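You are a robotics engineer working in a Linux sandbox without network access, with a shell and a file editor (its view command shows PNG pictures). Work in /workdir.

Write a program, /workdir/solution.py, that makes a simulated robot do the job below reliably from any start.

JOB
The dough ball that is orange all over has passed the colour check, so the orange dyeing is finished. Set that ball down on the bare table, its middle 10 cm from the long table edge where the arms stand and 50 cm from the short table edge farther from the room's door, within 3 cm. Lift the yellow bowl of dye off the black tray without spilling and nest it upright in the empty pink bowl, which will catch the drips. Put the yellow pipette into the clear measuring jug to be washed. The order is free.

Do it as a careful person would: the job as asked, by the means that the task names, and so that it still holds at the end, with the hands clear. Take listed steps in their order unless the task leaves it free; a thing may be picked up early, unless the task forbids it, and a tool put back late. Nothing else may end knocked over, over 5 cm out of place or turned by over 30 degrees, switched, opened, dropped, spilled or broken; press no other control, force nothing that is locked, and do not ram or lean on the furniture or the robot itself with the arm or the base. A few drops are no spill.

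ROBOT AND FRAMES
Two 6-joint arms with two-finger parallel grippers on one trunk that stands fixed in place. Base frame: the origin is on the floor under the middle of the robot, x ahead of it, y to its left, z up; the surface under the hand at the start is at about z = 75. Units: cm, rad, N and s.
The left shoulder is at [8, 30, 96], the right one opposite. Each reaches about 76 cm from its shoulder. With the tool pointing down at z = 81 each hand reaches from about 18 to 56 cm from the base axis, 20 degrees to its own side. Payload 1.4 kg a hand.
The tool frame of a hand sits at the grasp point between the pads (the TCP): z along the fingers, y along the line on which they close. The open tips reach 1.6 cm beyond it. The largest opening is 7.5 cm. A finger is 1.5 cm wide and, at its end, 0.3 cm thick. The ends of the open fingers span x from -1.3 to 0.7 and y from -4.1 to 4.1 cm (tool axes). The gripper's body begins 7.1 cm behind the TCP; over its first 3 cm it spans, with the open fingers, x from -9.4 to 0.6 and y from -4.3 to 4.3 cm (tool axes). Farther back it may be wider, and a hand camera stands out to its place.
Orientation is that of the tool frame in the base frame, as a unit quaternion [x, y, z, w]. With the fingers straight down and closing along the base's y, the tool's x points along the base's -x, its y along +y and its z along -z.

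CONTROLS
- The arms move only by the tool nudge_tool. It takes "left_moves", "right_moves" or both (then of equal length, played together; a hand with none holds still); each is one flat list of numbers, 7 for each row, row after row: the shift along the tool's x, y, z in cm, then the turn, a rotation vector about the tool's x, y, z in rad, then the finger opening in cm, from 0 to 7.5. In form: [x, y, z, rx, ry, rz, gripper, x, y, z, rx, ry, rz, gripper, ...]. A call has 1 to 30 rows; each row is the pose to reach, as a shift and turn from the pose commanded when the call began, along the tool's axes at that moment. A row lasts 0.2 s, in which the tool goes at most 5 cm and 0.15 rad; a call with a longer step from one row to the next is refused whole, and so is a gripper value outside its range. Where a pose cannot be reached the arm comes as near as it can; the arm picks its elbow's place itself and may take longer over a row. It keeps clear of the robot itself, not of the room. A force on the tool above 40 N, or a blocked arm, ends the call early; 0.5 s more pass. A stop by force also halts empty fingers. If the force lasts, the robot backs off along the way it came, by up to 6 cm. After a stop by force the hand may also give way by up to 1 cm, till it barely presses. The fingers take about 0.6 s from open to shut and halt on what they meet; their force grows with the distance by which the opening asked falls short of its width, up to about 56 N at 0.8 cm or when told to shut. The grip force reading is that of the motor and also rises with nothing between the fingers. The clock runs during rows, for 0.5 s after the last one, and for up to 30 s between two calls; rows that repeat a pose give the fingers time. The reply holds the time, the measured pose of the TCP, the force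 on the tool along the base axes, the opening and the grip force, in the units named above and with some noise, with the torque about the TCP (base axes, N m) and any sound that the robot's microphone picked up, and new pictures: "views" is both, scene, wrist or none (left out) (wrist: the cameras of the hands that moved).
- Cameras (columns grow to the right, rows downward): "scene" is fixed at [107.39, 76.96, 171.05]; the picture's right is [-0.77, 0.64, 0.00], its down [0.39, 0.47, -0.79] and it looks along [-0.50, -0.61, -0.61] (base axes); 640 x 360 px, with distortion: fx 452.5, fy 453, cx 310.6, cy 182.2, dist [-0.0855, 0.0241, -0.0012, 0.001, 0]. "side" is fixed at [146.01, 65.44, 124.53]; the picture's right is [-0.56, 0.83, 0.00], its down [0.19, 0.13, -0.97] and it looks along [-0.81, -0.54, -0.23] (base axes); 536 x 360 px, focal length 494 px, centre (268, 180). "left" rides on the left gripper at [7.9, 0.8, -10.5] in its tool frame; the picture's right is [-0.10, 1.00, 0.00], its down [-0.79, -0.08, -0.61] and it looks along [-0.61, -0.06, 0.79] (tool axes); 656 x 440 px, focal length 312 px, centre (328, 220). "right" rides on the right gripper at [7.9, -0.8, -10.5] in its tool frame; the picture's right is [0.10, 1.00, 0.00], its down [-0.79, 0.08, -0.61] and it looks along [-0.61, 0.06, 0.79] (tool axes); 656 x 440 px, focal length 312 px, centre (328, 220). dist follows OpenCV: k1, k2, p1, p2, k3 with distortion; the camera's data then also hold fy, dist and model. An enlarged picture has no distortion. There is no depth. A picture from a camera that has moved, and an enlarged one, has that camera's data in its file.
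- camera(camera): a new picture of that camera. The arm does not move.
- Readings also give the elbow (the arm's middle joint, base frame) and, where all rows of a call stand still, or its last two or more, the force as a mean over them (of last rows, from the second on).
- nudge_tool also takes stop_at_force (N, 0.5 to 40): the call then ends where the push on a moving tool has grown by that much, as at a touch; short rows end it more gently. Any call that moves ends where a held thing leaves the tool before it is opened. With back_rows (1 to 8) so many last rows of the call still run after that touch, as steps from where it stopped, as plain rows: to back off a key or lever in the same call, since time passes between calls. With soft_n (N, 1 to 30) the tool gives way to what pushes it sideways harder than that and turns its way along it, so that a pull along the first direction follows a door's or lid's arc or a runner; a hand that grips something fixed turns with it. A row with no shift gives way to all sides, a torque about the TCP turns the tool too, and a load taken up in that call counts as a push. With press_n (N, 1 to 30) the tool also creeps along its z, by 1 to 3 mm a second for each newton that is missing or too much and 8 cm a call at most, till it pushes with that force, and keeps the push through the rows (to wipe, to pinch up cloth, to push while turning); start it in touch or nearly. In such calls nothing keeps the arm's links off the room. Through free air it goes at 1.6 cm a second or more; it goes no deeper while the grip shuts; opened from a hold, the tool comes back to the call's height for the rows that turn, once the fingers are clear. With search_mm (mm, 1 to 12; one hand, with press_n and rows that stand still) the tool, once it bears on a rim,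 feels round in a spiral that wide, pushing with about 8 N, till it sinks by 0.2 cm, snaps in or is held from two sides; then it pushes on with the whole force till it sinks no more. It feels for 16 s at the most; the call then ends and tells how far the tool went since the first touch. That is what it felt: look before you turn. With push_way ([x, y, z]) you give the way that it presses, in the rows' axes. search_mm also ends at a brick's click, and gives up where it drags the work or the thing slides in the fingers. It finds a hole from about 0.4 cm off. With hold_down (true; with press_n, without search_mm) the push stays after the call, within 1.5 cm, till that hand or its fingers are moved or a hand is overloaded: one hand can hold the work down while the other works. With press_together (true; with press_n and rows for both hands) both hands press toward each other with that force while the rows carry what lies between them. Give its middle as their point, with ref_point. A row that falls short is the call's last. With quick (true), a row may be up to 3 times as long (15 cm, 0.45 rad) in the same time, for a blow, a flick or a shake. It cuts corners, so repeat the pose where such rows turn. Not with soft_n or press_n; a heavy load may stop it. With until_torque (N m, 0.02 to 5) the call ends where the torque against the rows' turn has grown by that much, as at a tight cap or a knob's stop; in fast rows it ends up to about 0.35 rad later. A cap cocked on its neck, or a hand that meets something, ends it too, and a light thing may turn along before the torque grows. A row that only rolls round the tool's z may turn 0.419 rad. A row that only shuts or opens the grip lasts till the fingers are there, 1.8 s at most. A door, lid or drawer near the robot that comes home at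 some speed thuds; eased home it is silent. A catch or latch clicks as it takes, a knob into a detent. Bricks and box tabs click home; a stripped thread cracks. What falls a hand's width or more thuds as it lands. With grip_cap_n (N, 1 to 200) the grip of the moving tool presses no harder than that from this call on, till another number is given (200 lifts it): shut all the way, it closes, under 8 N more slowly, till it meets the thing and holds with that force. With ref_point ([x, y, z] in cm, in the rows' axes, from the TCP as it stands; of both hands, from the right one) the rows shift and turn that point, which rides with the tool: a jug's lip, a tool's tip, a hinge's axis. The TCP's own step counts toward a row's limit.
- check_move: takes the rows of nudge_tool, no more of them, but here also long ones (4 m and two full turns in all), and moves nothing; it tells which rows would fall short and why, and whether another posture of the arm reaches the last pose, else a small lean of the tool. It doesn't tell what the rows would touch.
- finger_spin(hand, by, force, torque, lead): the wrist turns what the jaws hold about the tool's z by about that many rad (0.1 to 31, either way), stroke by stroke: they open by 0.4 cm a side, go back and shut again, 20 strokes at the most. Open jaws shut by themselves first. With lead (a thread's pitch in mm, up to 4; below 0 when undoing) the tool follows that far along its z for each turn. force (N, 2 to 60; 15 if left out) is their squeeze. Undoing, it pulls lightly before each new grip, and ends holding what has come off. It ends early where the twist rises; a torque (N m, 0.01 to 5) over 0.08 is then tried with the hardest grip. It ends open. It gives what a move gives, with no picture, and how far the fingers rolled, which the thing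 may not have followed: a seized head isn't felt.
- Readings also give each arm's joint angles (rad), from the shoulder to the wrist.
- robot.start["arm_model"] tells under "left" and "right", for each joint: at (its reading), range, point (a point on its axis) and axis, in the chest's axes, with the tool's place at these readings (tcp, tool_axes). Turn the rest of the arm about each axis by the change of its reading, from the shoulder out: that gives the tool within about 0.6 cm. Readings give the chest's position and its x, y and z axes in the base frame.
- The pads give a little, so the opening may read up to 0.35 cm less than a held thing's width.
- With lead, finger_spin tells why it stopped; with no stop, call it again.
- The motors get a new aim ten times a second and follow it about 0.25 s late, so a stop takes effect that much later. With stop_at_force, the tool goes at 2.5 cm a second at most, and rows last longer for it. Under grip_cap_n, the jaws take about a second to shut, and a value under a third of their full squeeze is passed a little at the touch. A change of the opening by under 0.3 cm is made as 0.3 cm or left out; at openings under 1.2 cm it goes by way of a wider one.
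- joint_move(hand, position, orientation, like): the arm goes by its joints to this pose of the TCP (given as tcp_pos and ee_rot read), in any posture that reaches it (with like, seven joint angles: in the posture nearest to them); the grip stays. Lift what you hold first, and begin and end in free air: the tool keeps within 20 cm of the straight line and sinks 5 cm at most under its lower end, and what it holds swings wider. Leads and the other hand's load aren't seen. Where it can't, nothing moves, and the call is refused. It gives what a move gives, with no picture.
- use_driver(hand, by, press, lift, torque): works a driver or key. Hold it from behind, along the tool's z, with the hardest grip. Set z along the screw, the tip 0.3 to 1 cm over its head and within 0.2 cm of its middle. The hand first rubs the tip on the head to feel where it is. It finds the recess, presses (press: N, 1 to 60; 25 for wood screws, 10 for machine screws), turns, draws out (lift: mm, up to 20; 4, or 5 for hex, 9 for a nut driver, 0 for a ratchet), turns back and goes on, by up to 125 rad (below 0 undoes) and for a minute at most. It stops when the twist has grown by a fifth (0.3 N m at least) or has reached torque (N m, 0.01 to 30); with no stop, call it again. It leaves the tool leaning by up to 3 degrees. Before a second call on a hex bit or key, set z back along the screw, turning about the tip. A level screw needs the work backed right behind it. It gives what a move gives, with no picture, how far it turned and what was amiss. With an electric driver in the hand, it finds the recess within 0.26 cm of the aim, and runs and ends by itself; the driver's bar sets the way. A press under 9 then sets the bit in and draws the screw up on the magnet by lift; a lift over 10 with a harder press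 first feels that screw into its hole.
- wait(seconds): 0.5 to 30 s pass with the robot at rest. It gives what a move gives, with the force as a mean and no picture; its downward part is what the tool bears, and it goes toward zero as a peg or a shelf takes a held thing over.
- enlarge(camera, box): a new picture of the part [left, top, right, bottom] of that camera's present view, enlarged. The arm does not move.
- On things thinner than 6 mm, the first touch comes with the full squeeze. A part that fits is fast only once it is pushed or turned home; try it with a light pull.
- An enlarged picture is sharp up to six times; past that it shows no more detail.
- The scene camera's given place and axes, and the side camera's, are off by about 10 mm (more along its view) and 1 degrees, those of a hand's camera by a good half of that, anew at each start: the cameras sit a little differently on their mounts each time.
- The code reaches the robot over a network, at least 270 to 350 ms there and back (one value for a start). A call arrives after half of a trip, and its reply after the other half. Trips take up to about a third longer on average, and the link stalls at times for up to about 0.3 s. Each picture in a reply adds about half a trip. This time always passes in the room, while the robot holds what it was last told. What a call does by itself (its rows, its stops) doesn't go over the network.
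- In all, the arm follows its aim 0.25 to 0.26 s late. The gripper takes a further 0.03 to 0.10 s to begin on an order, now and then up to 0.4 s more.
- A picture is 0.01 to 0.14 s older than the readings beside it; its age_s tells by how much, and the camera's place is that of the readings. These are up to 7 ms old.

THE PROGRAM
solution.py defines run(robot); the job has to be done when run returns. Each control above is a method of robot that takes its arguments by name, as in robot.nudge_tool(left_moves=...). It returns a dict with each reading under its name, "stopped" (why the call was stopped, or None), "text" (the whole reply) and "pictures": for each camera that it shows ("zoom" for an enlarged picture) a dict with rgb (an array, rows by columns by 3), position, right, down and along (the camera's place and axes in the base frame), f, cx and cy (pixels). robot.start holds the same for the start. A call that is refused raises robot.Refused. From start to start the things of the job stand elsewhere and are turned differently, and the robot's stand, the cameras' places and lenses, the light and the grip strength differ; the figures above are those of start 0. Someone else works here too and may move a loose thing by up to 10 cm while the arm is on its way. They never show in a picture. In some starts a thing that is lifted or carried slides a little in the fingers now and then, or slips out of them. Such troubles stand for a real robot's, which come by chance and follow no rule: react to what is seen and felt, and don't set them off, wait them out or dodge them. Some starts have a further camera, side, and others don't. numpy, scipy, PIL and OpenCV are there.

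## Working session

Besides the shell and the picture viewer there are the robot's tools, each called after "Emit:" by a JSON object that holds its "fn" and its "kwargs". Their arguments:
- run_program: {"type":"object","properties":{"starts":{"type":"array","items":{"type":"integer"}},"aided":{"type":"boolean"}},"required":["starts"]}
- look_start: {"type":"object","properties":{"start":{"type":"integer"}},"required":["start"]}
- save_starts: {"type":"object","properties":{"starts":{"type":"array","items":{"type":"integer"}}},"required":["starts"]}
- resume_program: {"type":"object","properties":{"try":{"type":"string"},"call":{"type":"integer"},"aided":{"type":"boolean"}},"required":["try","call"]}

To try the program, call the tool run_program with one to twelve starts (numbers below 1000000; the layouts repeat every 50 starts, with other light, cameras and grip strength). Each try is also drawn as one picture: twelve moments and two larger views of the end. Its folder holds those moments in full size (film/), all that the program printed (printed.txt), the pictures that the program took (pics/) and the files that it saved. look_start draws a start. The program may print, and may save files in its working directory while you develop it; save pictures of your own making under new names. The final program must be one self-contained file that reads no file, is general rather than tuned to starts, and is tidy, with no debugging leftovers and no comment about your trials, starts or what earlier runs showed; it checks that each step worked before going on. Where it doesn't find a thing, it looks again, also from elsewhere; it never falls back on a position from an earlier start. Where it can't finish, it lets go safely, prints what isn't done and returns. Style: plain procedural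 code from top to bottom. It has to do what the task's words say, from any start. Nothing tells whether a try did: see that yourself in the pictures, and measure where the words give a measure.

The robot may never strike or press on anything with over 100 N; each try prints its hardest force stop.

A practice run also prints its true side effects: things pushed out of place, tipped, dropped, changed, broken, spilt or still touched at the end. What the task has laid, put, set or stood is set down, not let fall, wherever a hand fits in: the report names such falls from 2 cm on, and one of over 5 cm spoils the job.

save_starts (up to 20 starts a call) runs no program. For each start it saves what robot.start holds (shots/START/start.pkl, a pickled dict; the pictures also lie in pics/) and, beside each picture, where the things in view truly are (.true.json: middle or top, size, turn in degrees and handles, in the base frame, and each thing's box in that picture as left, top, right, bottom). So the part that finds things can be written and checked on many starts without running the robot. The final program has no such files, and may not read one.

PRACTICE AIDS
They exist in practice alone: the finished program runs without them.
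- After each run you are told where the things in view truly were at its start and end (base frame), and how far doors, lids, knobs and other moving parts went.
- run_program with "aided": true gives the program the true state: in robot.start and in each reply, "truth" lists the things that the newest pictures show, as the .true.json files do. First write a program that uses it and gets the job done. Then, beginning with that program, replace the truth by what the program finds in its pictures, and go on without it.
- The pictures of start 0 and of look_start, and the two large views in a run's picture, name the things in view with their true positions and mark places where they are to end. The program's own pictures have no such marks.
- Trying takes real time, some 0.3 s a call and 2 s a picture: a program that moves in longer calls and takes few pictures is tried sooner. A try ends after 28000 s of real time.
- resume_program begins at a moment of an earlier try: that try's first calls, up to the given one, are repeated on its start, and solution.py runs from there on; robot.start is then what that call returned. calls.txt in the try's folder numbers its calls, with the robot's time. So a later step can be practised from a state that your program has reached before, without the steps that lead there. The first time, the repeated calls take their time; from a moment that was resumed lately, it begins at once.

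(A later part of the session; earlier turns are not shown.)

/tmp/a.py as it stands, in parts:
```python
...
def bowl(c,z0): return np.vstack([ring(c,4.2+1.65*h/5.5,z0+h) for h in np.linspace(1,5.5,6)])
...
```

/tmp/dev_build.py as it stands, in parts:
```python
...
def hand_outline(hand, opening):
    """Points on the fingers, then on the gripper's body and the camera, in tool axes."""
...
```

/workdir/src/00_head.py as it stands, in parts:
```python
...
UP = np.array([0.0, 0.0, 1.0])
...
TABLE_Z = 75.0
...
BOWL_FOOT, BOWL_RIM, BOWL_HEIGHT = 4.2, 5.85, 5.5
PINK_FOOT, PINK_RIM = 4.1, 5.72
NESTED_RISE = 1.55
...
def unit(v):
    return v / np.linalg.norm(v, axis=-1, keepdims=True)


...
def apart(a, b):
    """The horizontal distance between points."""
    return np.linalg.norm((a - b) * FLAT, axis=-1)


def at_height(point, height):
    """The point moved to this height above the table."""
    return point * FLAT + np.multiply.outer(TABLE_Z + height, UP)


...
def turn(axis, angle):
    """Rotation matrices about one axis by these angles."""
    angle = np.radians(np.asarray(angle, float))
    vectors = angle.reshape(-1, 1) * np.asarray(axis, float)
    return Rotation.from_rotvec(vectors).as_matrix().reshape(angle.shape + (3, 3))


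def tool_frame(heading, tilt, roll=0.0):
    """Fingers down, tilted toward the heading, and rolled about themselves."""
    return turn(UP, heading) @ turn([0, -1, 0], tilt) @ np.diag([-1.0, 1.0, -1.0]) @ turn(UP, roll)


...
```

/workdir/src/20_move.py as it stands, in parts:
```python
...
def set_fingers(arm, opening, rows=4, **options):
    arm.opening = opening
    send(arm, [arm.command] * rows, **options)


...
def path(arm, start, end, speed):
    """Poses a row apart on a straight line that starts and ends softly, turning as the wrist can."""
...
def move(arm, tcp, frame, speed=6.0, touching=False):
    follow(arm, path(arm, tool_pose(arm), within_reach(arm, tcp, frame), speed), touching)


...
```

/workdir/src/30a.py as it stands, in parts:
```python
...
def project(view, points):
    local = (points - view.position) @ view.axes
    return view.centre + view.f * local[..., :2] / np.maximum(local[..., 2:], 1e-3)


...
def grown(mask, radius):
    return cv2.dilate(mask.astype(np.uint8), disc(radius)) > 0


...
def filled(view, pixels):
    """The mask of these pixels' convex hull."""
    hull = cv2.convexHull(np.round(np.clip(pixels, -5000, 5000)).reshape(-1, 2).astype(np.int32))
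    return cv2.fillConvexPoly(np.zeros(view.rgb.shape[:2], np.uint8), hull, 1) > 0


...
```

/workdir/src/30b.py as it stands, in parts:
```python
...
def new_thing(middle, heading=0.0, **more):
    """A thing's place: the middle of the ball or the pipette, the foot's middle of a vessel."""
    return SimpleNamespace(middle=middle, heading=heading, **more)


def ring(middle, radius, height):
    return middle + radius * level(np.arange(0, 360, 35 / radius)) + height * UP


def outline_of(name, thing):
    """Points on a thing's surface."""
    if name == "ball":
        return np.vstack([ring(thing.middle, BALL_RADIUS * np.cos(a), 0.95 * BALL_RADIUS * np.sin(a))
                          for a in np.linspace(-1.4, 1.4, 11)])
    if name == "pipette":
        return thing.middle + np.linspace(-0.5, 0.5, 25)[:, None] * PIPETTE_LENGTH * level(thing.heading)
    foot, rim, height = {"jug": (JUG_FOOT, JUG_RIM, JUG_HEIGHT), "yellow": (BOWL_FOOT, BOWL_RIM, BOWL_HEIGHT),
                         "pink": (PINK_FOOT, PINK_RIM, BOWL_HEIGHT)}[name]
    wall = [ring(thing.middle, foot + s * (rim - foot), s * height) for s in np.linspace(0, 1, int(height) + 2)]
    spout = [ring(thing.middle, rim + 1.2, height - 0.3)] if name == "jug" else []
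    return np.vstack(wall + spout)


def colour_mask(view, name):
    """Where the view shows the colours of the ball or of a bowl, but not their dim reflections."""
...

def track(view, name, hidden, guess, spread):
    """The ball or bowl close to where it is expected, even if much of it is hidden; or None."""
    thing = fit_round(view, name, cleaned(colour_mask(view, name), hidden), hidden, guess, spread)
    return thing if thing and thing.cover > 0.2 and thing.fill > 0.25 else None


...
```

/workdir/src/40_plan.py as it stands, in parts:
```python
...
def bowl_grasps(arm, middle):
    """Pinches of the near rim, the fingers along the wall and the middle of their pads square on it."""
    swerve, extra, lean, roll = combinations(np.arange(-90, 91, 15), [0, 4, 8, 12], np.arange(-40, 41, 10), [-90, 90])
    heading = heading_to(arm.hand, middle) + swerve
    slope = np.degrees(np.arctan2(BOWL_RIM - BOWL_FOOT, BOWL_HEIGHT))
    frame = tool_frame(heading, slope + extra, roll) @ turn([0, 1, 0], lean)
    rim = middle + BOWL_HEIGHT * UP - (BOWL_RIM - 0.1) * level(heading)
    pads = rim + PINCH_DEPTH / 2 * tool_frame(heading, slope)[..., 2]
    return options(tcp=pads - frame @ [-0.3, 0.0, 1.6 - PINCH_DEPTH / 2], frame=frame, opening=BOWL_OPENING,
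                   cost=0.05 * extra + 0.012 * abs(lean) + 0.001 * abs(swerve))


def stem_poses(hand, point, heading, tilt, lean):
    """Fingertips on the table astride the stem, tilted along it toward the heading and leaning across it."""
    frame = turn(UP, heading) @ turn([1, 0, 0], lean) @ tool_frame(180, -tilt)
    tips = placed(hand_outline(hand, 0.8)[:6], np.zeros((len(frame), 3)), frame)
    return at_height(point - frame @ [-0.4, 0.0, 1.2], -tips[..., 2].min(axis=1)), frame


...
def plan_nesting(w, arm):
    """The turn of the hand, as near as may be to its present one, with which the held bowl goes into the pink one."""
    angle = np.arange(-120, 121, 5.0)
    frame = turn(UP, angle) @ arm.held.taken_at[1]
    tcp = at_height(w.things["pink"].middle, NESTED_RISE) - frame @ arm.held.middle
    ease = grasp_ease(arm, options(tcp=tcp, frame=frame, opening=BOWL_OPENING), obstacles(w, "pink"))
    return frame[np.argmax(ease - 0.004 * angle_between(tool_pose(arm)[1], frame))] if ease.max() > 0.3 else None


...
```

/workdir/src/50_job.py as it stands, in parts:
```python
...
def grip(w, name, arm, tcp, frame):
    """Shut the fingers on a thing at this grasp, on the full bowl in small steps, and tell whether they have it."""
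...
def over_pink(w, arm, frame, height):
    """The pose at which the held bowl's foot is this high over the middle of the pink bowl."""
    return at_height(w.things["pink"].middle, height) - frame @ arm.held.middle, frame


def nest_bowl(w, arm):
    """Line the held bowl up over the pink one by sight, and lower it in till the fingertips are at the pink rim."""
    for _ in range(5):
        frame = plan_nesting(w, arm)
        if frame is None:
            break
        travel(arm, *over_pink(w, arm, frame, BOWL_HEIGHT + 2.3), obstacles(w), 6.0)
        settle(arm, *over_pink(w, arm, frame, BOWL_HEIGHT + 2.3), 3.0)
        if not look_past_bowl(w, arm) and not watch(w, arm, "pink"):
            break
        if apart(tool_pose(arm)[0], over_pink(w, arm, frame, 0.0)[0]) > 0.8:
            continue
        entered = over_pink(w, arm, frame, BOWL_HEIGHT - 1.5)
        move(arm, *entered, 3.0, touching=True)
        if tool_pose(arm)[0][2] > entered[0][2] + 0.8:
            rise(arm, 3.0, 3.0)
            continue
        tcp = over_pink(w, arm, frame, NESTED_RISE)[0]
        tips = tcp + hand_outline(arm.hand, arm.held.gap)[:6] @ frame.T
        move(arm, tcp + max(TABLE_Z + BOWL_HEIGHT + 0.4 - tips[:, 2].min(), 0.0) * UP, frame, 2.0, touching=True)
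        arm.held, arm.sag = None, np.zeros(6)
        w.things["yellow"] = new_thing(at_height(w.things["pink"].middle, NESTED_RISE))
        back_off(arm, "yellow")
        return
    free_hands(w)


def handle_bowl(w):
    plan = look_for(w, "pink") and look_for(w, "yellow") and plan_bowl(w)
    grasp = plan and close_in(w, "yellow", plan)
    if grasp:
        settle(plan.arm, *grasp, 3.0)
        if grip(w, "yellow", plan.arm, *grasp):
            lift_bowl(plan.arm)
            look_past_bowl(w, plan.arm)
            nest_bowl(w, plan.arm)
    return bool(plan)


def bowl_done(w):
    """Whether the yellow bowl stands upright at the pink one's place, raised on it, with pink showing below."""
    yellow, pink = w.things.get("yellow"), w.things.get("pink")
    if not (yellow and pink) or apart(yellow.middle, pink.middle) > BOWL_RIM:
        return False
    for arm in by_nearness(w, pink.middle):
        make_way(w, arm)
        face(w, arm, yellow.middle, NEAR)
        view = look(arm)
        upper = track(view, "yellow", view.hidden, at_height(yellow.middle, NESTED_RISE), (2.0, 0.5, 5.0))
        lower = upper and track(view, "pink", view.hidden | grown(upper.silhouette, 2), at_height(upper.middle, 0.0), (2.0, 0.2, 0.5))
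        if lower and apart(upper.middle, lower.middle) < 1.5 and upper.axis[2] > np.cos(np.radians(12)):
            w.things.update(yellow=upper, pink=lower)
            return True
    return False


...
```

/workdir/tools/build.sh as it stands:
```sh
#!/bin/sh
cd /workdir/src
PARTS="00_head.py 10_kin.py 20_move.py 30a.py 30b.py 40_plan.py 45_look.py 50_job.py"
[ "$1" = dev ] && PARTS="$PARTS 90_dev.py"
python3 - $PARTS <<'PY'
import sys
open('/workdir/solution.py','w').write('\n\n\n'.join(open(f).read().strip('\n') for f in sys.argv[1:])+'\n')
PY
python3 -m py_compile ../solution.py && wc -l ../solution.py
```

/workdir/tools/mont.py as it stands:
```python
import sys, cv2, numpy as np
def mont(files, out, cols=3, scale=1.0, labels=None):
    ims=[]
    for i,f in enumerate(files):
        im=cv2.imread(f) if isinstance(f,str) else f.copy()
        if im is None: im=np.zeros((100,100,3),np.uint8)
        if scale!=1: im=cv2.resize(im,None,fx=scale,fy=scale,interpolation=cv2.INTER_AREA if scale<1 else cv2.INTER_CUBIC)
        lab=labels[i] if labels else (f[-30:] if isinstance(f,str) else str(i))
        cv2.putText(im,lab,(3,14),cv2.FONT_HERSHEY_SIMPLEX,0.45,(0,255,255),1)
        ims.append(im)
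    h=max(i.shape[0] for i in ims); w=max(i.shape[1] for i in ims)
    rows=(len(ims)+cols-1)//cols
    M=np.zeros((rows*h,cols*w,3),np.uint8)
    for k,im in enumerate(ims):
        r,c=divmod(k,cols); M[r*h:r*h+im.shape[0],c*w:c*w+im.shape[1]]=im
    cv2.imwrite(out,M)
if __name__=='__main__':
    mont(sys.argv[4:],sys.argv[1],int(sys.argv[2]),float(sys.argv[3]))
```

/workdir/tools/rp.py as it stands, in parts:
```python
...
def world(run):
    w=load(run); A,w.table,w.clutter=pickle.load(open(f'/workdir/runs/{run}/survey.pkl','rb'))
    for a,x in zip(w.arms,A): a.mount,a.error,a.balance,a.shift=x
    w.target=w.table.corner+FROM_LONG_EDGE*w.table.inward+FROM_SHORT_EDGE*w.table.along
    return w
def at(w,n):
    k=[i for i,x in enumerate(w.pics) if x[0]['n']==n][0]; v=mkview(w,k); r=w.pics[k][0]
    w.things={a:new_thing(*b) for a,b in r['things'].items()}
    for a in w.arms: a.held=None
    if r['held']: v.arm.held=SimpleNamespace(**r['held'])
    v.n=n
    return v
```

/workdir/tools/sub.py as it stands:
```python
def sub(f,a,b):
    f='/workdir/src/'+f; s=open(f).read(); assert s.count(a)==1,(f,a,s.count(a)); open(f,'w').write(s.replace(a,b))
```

Emit:
{"fn": "resume_program", "kwargs": {"try": "013_start6", "call": 139, "aided": true}}

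```text
start 6: the program ran to its end; ended at 424 s after 14 calls; force stops 0; side effects: none; picture: runs/014_start6/film.png
truly, at the start (base frame, cm): all-orange dough ball middle [68.0, 20.0, 77.7], turned 90.0 degrees; craft table middle [107.0, 20.0, 37.5], turned 90.0 degrees; plastic bowl middle [71.0, 9.0, 78.0], turned 90.0 degrees; plastic bowl middle [50.8, 32.9, 77.7], turned 112.0 degrees; yellow pipette middle [50.3, 3.6, 75.5], turned 88.0 degrees; measuring jug middle [70.5, -20.0, 82.2], turned 0.0 degrees; scrap of dried leaf middle [55.8, 18.2, 75.2], turned 90.0 degrees; yellow pipette bulb middle [50.1, 9.0, 75.7], slid to -0.0 (shut 0.0, open 0.6); dark dried chickpea middle [55.1, 7.9, 75.4], turned 90.0 degrees; steel mixing bowl middle [62.0, -54.0, 80.2], turned 90.0 degrees; dark dried chickpea middle [64.4, -4.1, 75.4], turned 90.0 degrees; orange-dotted dough ball middle [75.5, 22.0, 77.4], turned 90.0 degrees; dye bottle middle [52.5, 67.0, 80.8], turned 98.0 degrees; orange-flecked dough ball middle [77.5, 13.2, 77.4], turned 90.0 degrees; split dough ball middle [82.1, 28.1, 77.4], turned 90.0 degrees; kitchen scale middle [82.0, -34.5, 75.9], turned 94.0 degrees
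truly, at the end (base frame, cm): all-orange dough ball middle [55.2, -21.8, 77.4], turned 74.0 degrees; craft table middle [107.0, 20.0, 37.5], turned 90.0 degrees; plastic bowl middle [51.1, 32.1, 79.6], turned 82.0 degrees; plastic bowl middle [51.1, 32.1, 77.7], turned 109.0 degrees; yellow pipette middle [72.4, -19.3, 82.6], turned -170.0 degrees; measuring jug middle [70.5, -20.0, 82.2], turned 0.0 degrees; scrap of dried leaf middle [55.8, 18.2, 75.2], turned 90.0 degrees; dye bottle middle [52.5, 67.0, 80.8], turned 98.0 degrees; lid middle [52.5, 67.0, 86.1], turned 98.0 degrees; dark dried chickpea middle [55.1, 7.9, 75.4], turned 90.0 degrees; orange-dotted dough ball middle [75.5, 22.0, 77.4], turned 90.0 degrees; split dough ball middle [82.1, 28.1, 77.4], turned 90.0 degrees; dye bottle middle [53.7, 73.8, 80.8], turned 80.0 degrees; lid middle [53.7, 73.8, 86.1], turned 80.0 degrees; orange-flecked dough ball middle [77.5, 13.2, 77.4], turned 90.0 degrees; plastic bowl middle [68.5, 70.0, 77.7], turned 90.0 degrees
truly, parts that move: yellow pipette bulb slides from 0 (shut) to 6 (open) mm: -0 at the start, -0 to -0 on the way, -0 at the end; kitchen scale tare button slides from 0 (shut) to 2 (open) mm: -0 at the start, -0 to -0 on the way, -0 at the end
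start 402.6 [48.19, 37.37, 82.84] 0.38 58.5 Y [50.8 32.7 81.3] y85.0 t4 P [50.8 32.9 77.7] y112.0 t0 P [68.5 70.  77.7] y90.0 t0
15 404.0 [48.25, 37.43, 82.88] 0.38 19.6 Y [50.9 32.7 81.3] y85.0 t4 P [50.8 32.9 77.7] y112.0 t0 P [68.5 70.  77.7] y90.0 t0
8 405.5 [48.2, 37.42, 82.73] 0.48 6.9 Y [50.8 32.8 80.6] y84.0 t5 P [50.8 32.9 77.7] y112.0 t0 P [68.5 70.  77.7] y90.0 t0
5 407.0 [48.21, 37.39, 82.73] 0.45 9.0 Y [50.9 32.8 80.6] y85.0 t4 P [50.8 32.9 77.7] y112.0 t0 P [68.5 70.  77.7] y90.0 t0
3.5 408.5 [48.22, 37.38, 82.71] 0.48 6.2 Y [50.9 32.8 80.6] y85.0 t5 P [50.8 32.9 77.7] y112.0 t0 P [68.5 70.  77.7] y90.0 t0
2.5 410.0 [48.21, 37.38, 82.71] 0.48 6.0 Y [50.9 32.8 80.6] y85.0 t5 P [50.8 32.9 77.7] y112.0 t0 P [68.5 70.  77.7] y90.0 t0
1.8 411.5 [48.21, 37.37, 82.7] 0.48 6.3 Y [50.9 32.8 80.5] y85.0 t5 P [50.8 32.9 77.7] y112.0 t0 P [68.5 70.  77.7] y90.0 t0
1.3 412.9 [48.2, 37.41, 82.7] 0.48 6.0 Y [50.9 32.8 80.5] y85.0 t5 P [50.8 32.9 77.7] y112.0 t0 P [68.5 70.  77.7] y90.0 t0
1 415.3 [48.17, 37.39, 82.64] 0.48 5.5 Y [50.8 32.8 80.5] y85.0 t5 P [50.8 32.9 77.7] y112.0 t0 P [68.5 70.  77.7] y90.0 t0
0.8 417.1 [48.59, 37.41, 82.95] 0.74 0.1 Y [51.1 32.1 79.6] y82.0 t0 P [51.1 32.1 77.7] y109.0 t0 P [68.5 70.  77.7] y90.0 t0
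1.2 418.4 [48.71, 37.47, 83.07] 1.25 0.1 Y [51.1 32.1 79.6] y82.0 t0 P [51.1 32.1 77.7] y109.0 t0 P [68.5 70.  77.7] y90.0 t0
1.6 419.6 [48.72, 37.47, 83.09] 1.54 0.0 Y [51.1 32.1 79.6] y82.0 t0 P [51.1 32.1 77.7] y109.0 t0 P [68.5 70.  77.7] y90.0 t0
2.0 420.9 [48.73, 37.48, 83.09] 2.05 0.1 Y [51.1 32.1 79.6] y82.0 t0 P [51.1 32.1 77.7] y109.0 t0 P [68.5 70.  77.7] y90.0 t0
2.5 422.4 [48.74, 37.48, 83.1] 2.46 0.1 Y [51.1 32.1 79.6] y82.0 t0 P [51.1 32.1 77.7] y109.0 t0 P [68.5 70.  77.7] y90.0 t0
3.0 423.7 [48.75, 37.42, 83.11] 3.04 0.0 Y [51.1 32.1 79.6] y82.0 t0 P [51.1 32.1 77.7] y109.0 t0 P [68.5 70.  77.7] y90.0 t0
```

```bash
cd /workdir; awk '/back_off>rise/{n=NR} {a[NR]=$0} END{for(i=n;i<=NR;i++)print a[i]}' runs/013_start18/log.txt | cut -c1-150 | grep -v "look_for>\|SEE pink" | head -40; cat tools/pic.py tools/rp.py; grep -h -A1 "BOWL_DONE True" runs/013*/log.txt | grep pink
```

```text
142 417.3 l handle_bowl>nest_bowl>back_off>rise>move 10 [49.  30.8 89.9] D31.0 t43 r-27 F [ 0 -1 -3] gap 3.04 0.2  
143 422.6 l bowl_done>face>travel 22 [37.9 27.6 95.7] D38.9 t9 r4 F [-3  0 -3] gap 7.49 0.0  
144 None camera left bowl_done
145 426.3 l bowl_done>make_way>park>travel 11 [30.5 38.5 98.9] D37.1 t8 r3 F [ 0 -1 -2] gap 7.49 0.0  
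146 432.7 r bowl_done>face>travel 28 [36.3  7.3 98.6] D50.0 t19 r-2 F [-4 -6 -3] gap 7.49 0.1  
147 None camera right bowl_done
   BOWL_DONE False
176 509.2 r bowl_done>make_way>park>travel 8 [ 30.4 -39.   99.1] D36.2 t11 r-3 F [ 2 -2  1] gap 7.49 0.1  
177 512.3 l bowl_done>face>travel 11 [38.  27.5 95.7] D38.9 t9 r4 F [-3  1 -1] gap 7.49 0.0  
178 None camera left bowl_done
179 516.0 l bowl_done>make_way>park>travel 11 [30.4 38.8 99. ] D37.2 t8 r3 F [ 0  0 -1] gap 7.49 0.1  
180 522.5 r bowl_done>face>travel 28 [36.3  7.4 98.6] D50.3 t19 r-2 F [-4 -5 -3] gap 7.49 0.1  
181 None camera right bowl_done
   BOWL_DONE False
182 529.7 r pipette_done>make_way>park>travel 28 [ 30.3 -39.1  98.9] D36.4 t10 r-3 F [-2  1 -2] gap 7.49 0.1  
183 536.0 l pipette_done>face>travel 26 [43.7  0.8 99.8] D50.0 t20 r4 F [-9  8 -5] gap 7.49 0.2  
184 None camera left pipette_done
   SEEN jug middle=[ 69.2 -20.4  75. ] score=0.53
   IN_JUG True
185 542.6 l pipette_done>make_way>park>travel 25 [30.8 38.6 98.9] D37.4 t7 r3 F [-4 -2 -1] gap 7.49 0.1  
186 547.2 r pipette_done>face>travel 19 [ 53.3 -22.9  96.5] D50.7 t14 r-2 F [-8 -2 -3] gap 7.49 0.0  
187 None camera right pipette_done
   SEEN jug middle=[ 69.  -19.8  75. ] score=0.85
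   IN_JUG True
   PIPETTE_DONE True
   SEEN ball middle=[ 55.72 -21.6   77.56] cover=1.0 fill=0.9 score=0.9
   BALL_DONE True
190 555.5 r bowl_done>make_way>park>travel 14 [ 30.2 -39.2  99.2] D36.3 t11 r-3 F [3 0 2] gap 7.49 0.1  
191 558.6 l bowl_done>face>travel 11 [38.2 27.4 95.7] D38.9 t10 r4 F [-2  0 -1] gap 7.49 0.0  
192 None camera left bowl_done
   BOWL_DONE True
   SEEN pink middle=[52.09 26.28 75.01] cover=0.22 fill=0.8 score=0.18
   SEEN yellow middle=[51.78 26.18 76.63] cover=0.67 fill=0.88 score=0.59
193 562.4 l park_both>park>travel 11 [30.2 38.8 98.8] D37.1 t7 r3 F [3 0 0] gap 7.49 0.1  
         miss [-0.4  0.1 -0.1] 0.9 sag [0.2 0.  0.1]
import sys; sys.path.insert(0,'/workdir/tools')
import lib
from mont import mont
# usage: pic.py out cols scale run:n ...
ims=[];labs=[]
for a in sys.argv[4:]:
    run,ns=a.split(':'); P=lib.runpics(run)
    for n in ns.split(','):
        r,c,p,f=[x for x in P if x[0]['n']==int(n)][0]; ims.append(f); labs.append(run+':'+n+' '+r['chain'][-30:])
mont(ims,sys.argv[1],int(sys.argv[2]),float(sys.argv[3]),labs)
# replay of pictures of full runs (009+)
import sys; sys.path.insert(0,'/workdir/tools')
import dev
from dev import *
exec(compile(open('/workdir/src/45_look.py').read(),'45_look','exec'),dev.__dict__)
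exec(compile(open('/workdir/src/50_job.py').read(),'50_job','exec'),dev.__dict__)
from dev import *
def world(run):
    w=load(run); A,w.table,w.clutter=pickle.load(open(f'/workdir/runs/{run}/survey.pkl','rb'))
    for a,x in zip(w.arms,A): a.mount,a.error,a.balance,a.shift=x
    w.target=w.table.corner+FROM_LONG_EDGE*w.table.inward+FROM_SHORT_EDGE*w.table.along
    return w
def at(w,n):
    k=[i for i,x in enumerate(w.pics) if x[0]['n']==n][0]; v=mkview(w,k); r=w.pics[k][0]
    w.things={a:new_thing(*b) for a,b in r['things'].items()}
    for a in w.arms: a.held=None
    if r['held']: v.arm.held=SimpleNamespace(**r['held'])
    v.n=n
    return v
   SEEN pink middle=[40.25 39.23 75.05] cover=0.28 fill=0.89 score=0.25
   SEEN pink middle=[40.32 39.21 75.05] cover=0.28 fill=0.88 score=0.24
   SEEN pink middle=[44.15 35.38 75.05] cover=0.33 fill=0.86 score=0.29
   SEEN pink middle=[44.25 35.43 75.06] cover=0.39 fill=0.83 score=0.32
   SEEN pink middle=[44.88 33.45 75.05] cover=0.33 fill=0.84 score=0.28
   SEEN pink middle=[44.92 33.4  75.03] cover=0.28 fill=0.87 score=0.24
   SEEN pink middle=[52.09 26.28 75.01] cover=0.22 fill=0.8 score=0.18
   SEEN pink middle=[40.51 28.34 75.06] cover=0.28 fill=0.78 score=0.22
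   SEEN pink middle=[40.5  28.36 75.08] cover=0.28 fill=0.78 score=0.22
   SEEN pink middle=[50.06 29.65 75.09] cover=0.33 fill=0.81 score=0.27
   SEEN pink middle=[50.07 29.7  75.09] cover=0.33 fill=0.82 score=0.27
   SEEN pink middle=[51.01 33.84 75.07] cover=0.33 fill=0.88 score=0.29
   SEEN pink middle=[50.99 33.9  75.08] cover=0.39 fill=0.84 score=0.33
   SEEN pink middle=[51.59 43.24 75.03] cover=0.28 fill=0.89 score=0.25
   SEEN pink middle=[51.5  43.2  75.04] cover=0.28 fill=0.89 score=0.25
   SEEN pink middle=[50.43 34.94 75.05] cover=0.28 fill=0.9 score=0.25
   SEEN pink middle=[50.4  35.02 75.04] cover=0.33 fill=0.83 score=0.28
   SEEN pink middle=[47.15 21.84 75.07] cover=0.39 fill=0.7 score=0.27
   SEEN pink middle=[47.24 21.83 75.05] cover=0.33 fill=0.73 score=0.24
   SEEN pink middle=[53.19 32.25 75.05] cover=0.28 fill=0.89 score=0.25
   SEEN pink middle=[53.2  32.13 75.05] cover=0.28 fill=0.88 score=0.24
   SEEN pink middle=[50.87 36.   75.06] cover=0.33 fill=0.72 score=0.24
   SEEN pink middle=[50.93 35.96 75.07] cover=0.33 fill=0.82 score=0.27
```

```bash
cd /workdir; python3 tools/pic.py out/a.png 2 1.0 013_start18:144,147 013_start34:126 013_start5:$(grep "camera left bowl_done" runs/013_start5/log.txt | head -1 | cut -d' ' -f1)
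```

```text
(no output)
```

View /workdir/out/a.png

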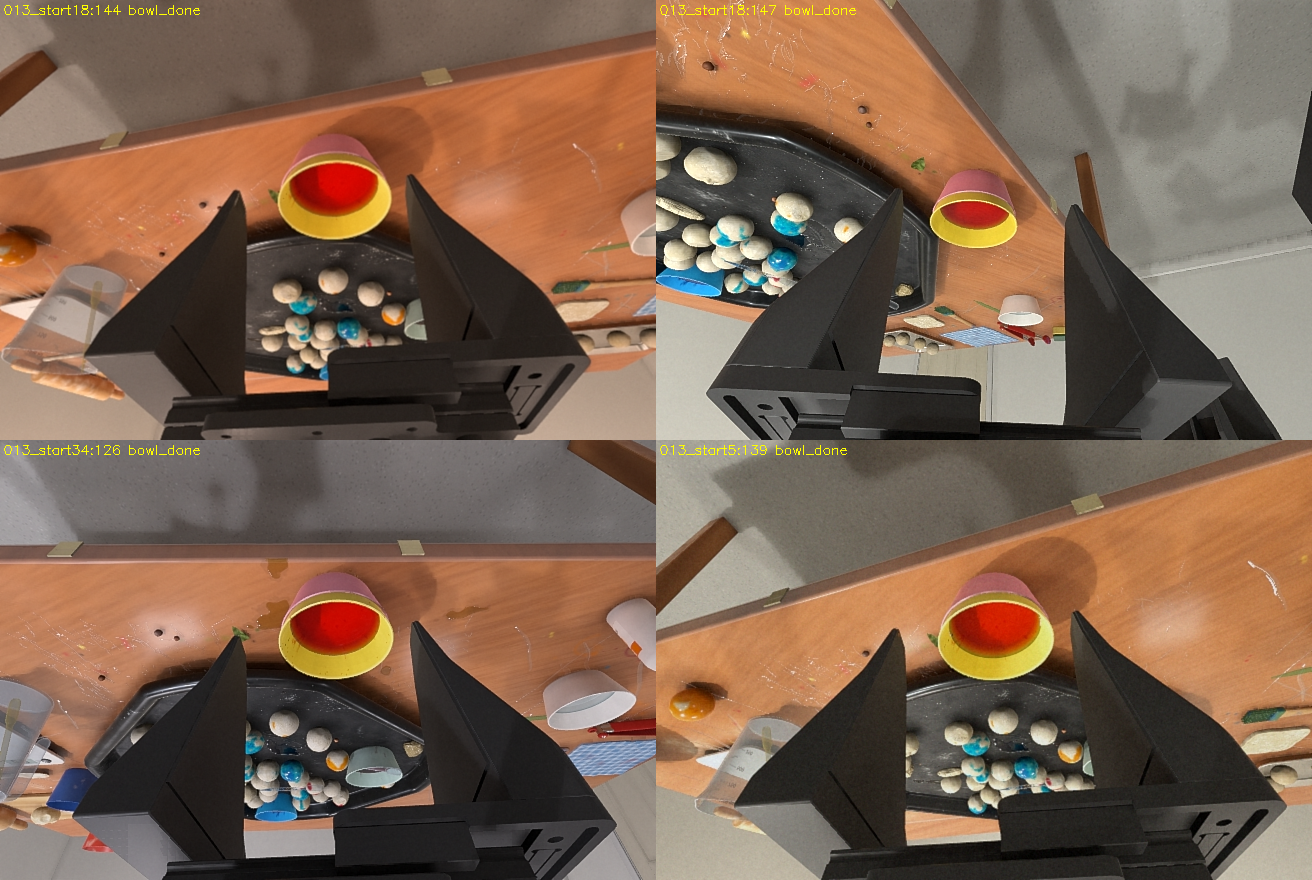

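```bash
cd /workdir; cat > /tmp/e.py <<'E'
import sys; sys.path.insert(0,'/workdir/tools')
from sub import sub
sub('src/00_head.py','PINK_FOOT, PINK_RIM','BOWL_SLOPE = np.degrees(np.arctan2(BOWL_RIM - BOWL_FOOT, BOWL_HEIGHT))\nPINK_FOOT, PINK_RIM')
sub('src/40_plan.py','''    slope = np.degrees(np.arctan2(BOWL_RIM - BOWL_FOOT, BOWL_HEIGHT))
    frame = tool_frame(heading, slope + extra, roll)''','''    frame = tool_frame(heading, BOWL_SLOPE + extra, roll)''')
sub('src/40_plan.py','tool_frame(heading, slope)[..., 2]','tool_frame(heading, BOWL_SLOPE)[..., 2]')
sub('src/40_plan.py','''def stem_poses(''','''def bowl_upright(frame, dip=0.0):
    """The tool's axes, tipped so that the bowl in its pinch is upright, or dips its far side by this angle."""
    inward = np.sign(frame[2, 1]) * frame[:, 1]
    return turn(unit(np.cross(inward, UP)), BOWL_SLOPE - dip - np.degrees(np.arcsin(inward[2]))) @ frame


def stem_poses(''')
sub('src/40_plan.py','turn(UP, angle) @ arm.held.taken_at[1]','turn(UP, angle) @ bowl_upright(arm.held.taken_at[1])')
sub('src/50_job.py','''        tcp = over_pink(w, arm, frame, NESTED_RISE)[0]
        tips = tcp + hand_outline(arm.hand, arm.held.gap)[:6] @ frame.T
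        move(arm, tcp + max(TABLE_Z + BOWL_HEIGHT + 0.4 - tips[:, 2].min(), 0.0) * UP, frame, 2.0, touching=True)
        arm.held, arm.sag = None, np.zeros(6)
''','''        tcp, frame = over_pink(w, arm, bowl_upright(frame, 3.0), NESTED_RISE)
        tips = tcp + hand_outline(arm.hand, arm.held.gap)[:6] @ frame.T
        move(arm, tcp + max(TABLE_Z + BOWL_HEIGHT + 0.2 - tips[:, 2].min(), 0.0) * UP, frame, 2.0, touching=True)
        arm.held, arm.sag = None, np.zeros(6)
        set_fingers(arm, 0.0, 4, grip_cap_n=4.0)
''')
sub('src/50_job.py','''if grip(w, "yellow", plan.arm, *grasp):''','''if grip(w, "yellow", plan.arm, grasp[0], bowl_upright(grasp[1])):''')
sub('src/50_job.py','''        upper = track(view, "yellow", view.hidden, at_height(yellow.middle, NESTED_RISE), (2.0, 0.5, 5.0))
        lower = upper and track(view, "pink", view.hidden | grown(upper.silhouette, 2), at_height(upper.middle, 0.0), (2.0, 0.2, 0.5))
        if lower and apart(upper.middle, lower.middle) < 1.5 and upper.axis[2] > np.cos(np.radians(12)):
            w.things.update(yellow=upper, pink=lower)
            return True
''','''        upper = track(view, "yellow", view.hidden, at_height(yellow.middle, NESTED_RISE), (2.0, 0.5, 5.0))
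        if upper and upper.axis[2] > np.cos(np.radians(12)) and in_pink(view, upper):
            w.things.update(yellow=upper, pink=new_thing(at_height(upper.middle, 0.0)))
            return True
''')
sub('src/30b.py','''def track(''','''def in_pink(view, bowl):
    """Whether a pink wall shows below this bowl's rim, in place of its own."""
    pink = new_thing(at_height(bowl.middle, 0.0))
    rims = np.vstack([ring(pink.middle, PINK_RIM, BOWL_HEIGHT), ring(bowl.middle, BOWL_RIM, BOWL_HEIGHT)])
    wall = filled(view, project(view, outline_of("pink", pink))) & ~filled(view, project(view, rims)) & ~view.hidden
    return wall.sum() > 200 and colour_mask(view, "pink")[wall].mean() > 0.3 + colour_mask(view, "yellow")[wall].mean()


def track(''')
E
python3 /tmp/e.py; tools/build.sh dev; cat tools/dev.py | head -40; cat > /tmp/t.py <<'E'
import sys,glob; sys.path.insert(0,'/workdir/tools')
from rp import *
for d in sorted(glob.glob('/workdir/runs/01[23]_*')):
    run=d.split('/')[-1]; w=world(run); o=[]
    for r in w.pics:
        if r[0]['chain']=='bowl_done':
            view=at(w,r[0]['n']); y=w.things['yellow']
            u=track(view,"yellow",view.hidden,at_height(y.middle,NESTED_RISE),(2.0,0.5,5.0))
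            if not u: o.append('none'); continue
            pink=new_thing(at_height(u.middle,0.0))
            rims = np.vstack([ring(pink.middle, PINK_RIM, BOWL_HEIGHT), ring(u.middle, BOWL_RIM, BOWL_HEIGHT)])
            wall = filled(view, project(view, outline_of("pink", pink))) & ~filled(view, project(view, rims)) & ~view.hidden
            o.append('%s %d p%.2f y%.2f t%.0f'%(view.arm.hand[0],wall.sum(),colour_mask(view,'pink')[wall].mean(),colour_mask(view,'yellow')[wall].mean(),np.degrees(np.arccos(u.axis[2]))))
    print(run,' | '.join(o))
E
python3 /tmp/t.py
```

```text
1503 ../solution.py
import sys,time; sys.path.insert(0,'/workdir/tools')
import lib, numpy as np, pickle, glob, os
from mont import mont
np.set_printoptions(precision=2,suppress=True,linewidth=220)
for f in ['00_head','10_kin','20_move']+sorted(os.path.basename(x)[:-3] for x in glob.glob('/workdir/src/30[a-z].py'))+['40_plan']: exec(compile(open(f'/workdir/src/{f}.py').read(),f,'exec'))
exec(open('/workdir/src/30_truth.py').read().split('SURVEY =')[0])
import re
def load(run):
    s=int(run.split('start')[1]); st=lib.start(s%50) if s%50<40 else lib.start(0); robot=SimpleNamespace(start=st)
    if os.path.exists(f'/workdir/runs/{run}/start.pkl'): robot.start=pickle.load(open(f'/workdir/runs/{run}/start.pkl','rb'))
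    w=SimpleNamespace(arms=[new_arm(robot,h) for h in SIDE],things={},run=run); w.arm=dict(zip(SIDE,w.arms))
    w.pics=[x for x in lib.runpics(run) if x[1] in SIDE]
    gaps={}; g={'l':7.5,'r':7.5}
    for l in open(f'/workdir/runs/{run}/log.txt'):
        m=re.match(r'(\d+) \S+ ([lr]) .* gap (\S+)',l)
        if m: g[m[2]]=float(m[3])
        m=re.match(r'(\d+) \S+ camera ([lr])',l)
        if m: gaps[int(m[1])]=g[m[2]]
    for r,c,p,f in w.pics: r['gap']=gaps[r['n']]
    T=sum((lib.truth(s%50,c) for c in ('scene','left','right')),[]) if s%50<40 else None
    w.true=SimpleNamespace(things={})
    if T: true_world(w.true,T)
    return w
def mkview(w,k):
    r,c,p,f=w.pics[k]; arm=w.arm[c]
    def pose(p):
        A=lambda p: Rotation.from_matrix(np.column_stack([p['right'],p['down'],p['along']])).as_matrix()
        st=arm.robot.start['pictures'][c]; t0,f0=read_pose(arm.robot.start,c); fr=A(p)@(f0.T@A(st)).T
        return np.array(p['position'])-fr@((st['position']-t0)@f0),fr
    t,fr=pose(p); prev=[x for x in w.pics[:k] if x[1]==c]; q0=joints_of(c,*(pose(prev[-1][2]) if prev else read_pose(arm.robot.start,c)))[0]
    arm.play=r.get('play',-np.clip(joints_of(c,t,fr)[0]-q0,-1,1)*np.array([.15,0,0,0,0,0]))
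    arm.reply={c+'_finger_gap':r['gap'],c+'_tcp_pos':t,c+'_ee_rot':Rotation.from_matrix(fr).as_quat()}; v=view_of(arm,p); v.read=(t,fr)
    v.name=f.split('/')[-3][4:]+'/'+f.split('/')[-1][:5]; v.chain=r['chain']; v.truth=true_things(r.get('truth',[])); v.all=r.get('truth',[]); return v
def calibrated(run,cache=True):
    w=load(run); w.views=[mkview(w,k) for k in range(len(w.pics)) if w.pics[k][0]['chain'].startswith('survey')]
    f=f'/workdir/runs/{run}/cal2.pkl'
    if cache and os.path.exists(f):
        A,V=pickle.load(open(f,'rb'))
        for a,x in zip(w.arms,A): a.mount,a.error,a.balance,a.shift=x
        for v,x in zip(w.views,V): aimed(developed(v),x)
012_start13 l 1250 p0.83 y0.00 t0 | l 1292 p0.86 y0.00 t1
012_start14 l 1130 p0.84 y0.00 t1 | l 1145 p0.86 y0.00 t0
012_start15 l 1227 p0.88 y0.00 t1 | l 1247 p0.83 y0.00 t2
012_start16 l 1181 p0.86 y0.00 t0 | l 1252 p0.80 y0.00 t1
012_start18 l 1141 p0.60 y0.00 t1 | l 1185 p0.80 y0.00 t1
012_start19 l 877 p0.82 y0.00 t2 | l 880 p0.85 y0.00 t1
012_start2 l 1132 p0.93 y0.00 t1 | l 1108 p0.96 y0.00 t0
012_start22 l 1294 p0.79 y0.01 t2 | l 1266 p0.82 y0.00 t1
012_start25 l 1221 p0.87 y0.00 t1 | l 1282 p0.86 y0.00 t1
012_start26 l 861 p0.84 y0.00 t1 | l 887 p0.80 y0.00 t1
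012_start34 l 1209 p0.89 y0.00 t1 | l 1232 p0.92 y0.00 t0
012_start7 l 1190 p0.77 y0.00 t2 | l 1236 p0.68 y0.09 t2
013_start14 l 1103 p0.90 y0.00 t0 | l 1128 p0.90 y0.00 t0
013_start15 l 1201 p0.83 y0.00 t2 | l 1247 p0.88 y0.00 t1
013_start17 l 1258 p0.91 y0.00 t0 | l 1287 p0.87 y0.00 t0
013_start18 l 1172 p0.79 y0.00 t1 | r 1357 p0.81 y0.00 t1 | l 1202 p0.80 y0.00 t1 | r 1335 p0.83 y0.00 t1 | l 1215 p0.80 y0.00 t0
013_start19 l 936 p0.90 y0.00 t1 | l 960 p0.90 y0.00 t1
013_start22 l 1278 p0.81 y0.00 t2 | l 1300 p0.75 y0.02 t2
013_start25 l 1264 p0.89 y0.00 t0 | l 1274 p0.89 y0.00 t1
013_start30 l 1215 p0.92 y0.00 t0 | l 1217 p0.91 y0.00 t0
013_start34 l 1251 p0.89 y0.00 t1 | l 1251 p0.90 y0.00 t1
013_start5 l 1303 p0.69 y0.11 t3 | l 1204 p0.73 y0.07 t1
013_start6 l 1268 p0.88 y0.00 t1 | l 1161 p0.90 y0.00 t1
013_start7 l 1241 p0.68 y0.10 t2 | l 1253 p0.79 y0.01 t2Traceback (most recent call last):
  File "/tmp/e.py", line 3, in <module>
    sub('src/00_head.py','PINK_FOOT, PINK_RIM','BOWL_SLOPE = np.degrees(np.arctan2(BOWL_RIM - BOWL_FOOT, BOWL_HEIGHT))\nPINK_FOOT, PINK_RIM')
    ~~~^^^^^^^^^^^^^^^^^^^^^^^^^^^^^^^^^^^^^^^^^^^^^^^^^^^^^^^^^^^^^^^^^^^^^^^^^^^^^^^^^^^^^^^^^^^^^^^^^^^^^^^^^^^^^^^^^^^^^^^^^^^^^^^^^^^^^^
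  File "/workdir/tools/sub.py", line 2, in sub
    f='/workdir/src/'+f; s=open(f).read(); assert s.count(a)==1,(f,a,s.count(a)); open(f,'w').write(s.replace(a,b))
                           ~~~~^^^
FileNotFoundError: [Errno 2] No such file or directory: '/workdir/src/src/00_head.py'
```

```bash
cd /workdir; sed -i "s#sub('src/#sub('#" /tmp/e.py; python3 /tmp/e.py; tools/build.sh dev
```

```text
1517 ../solution.py
```

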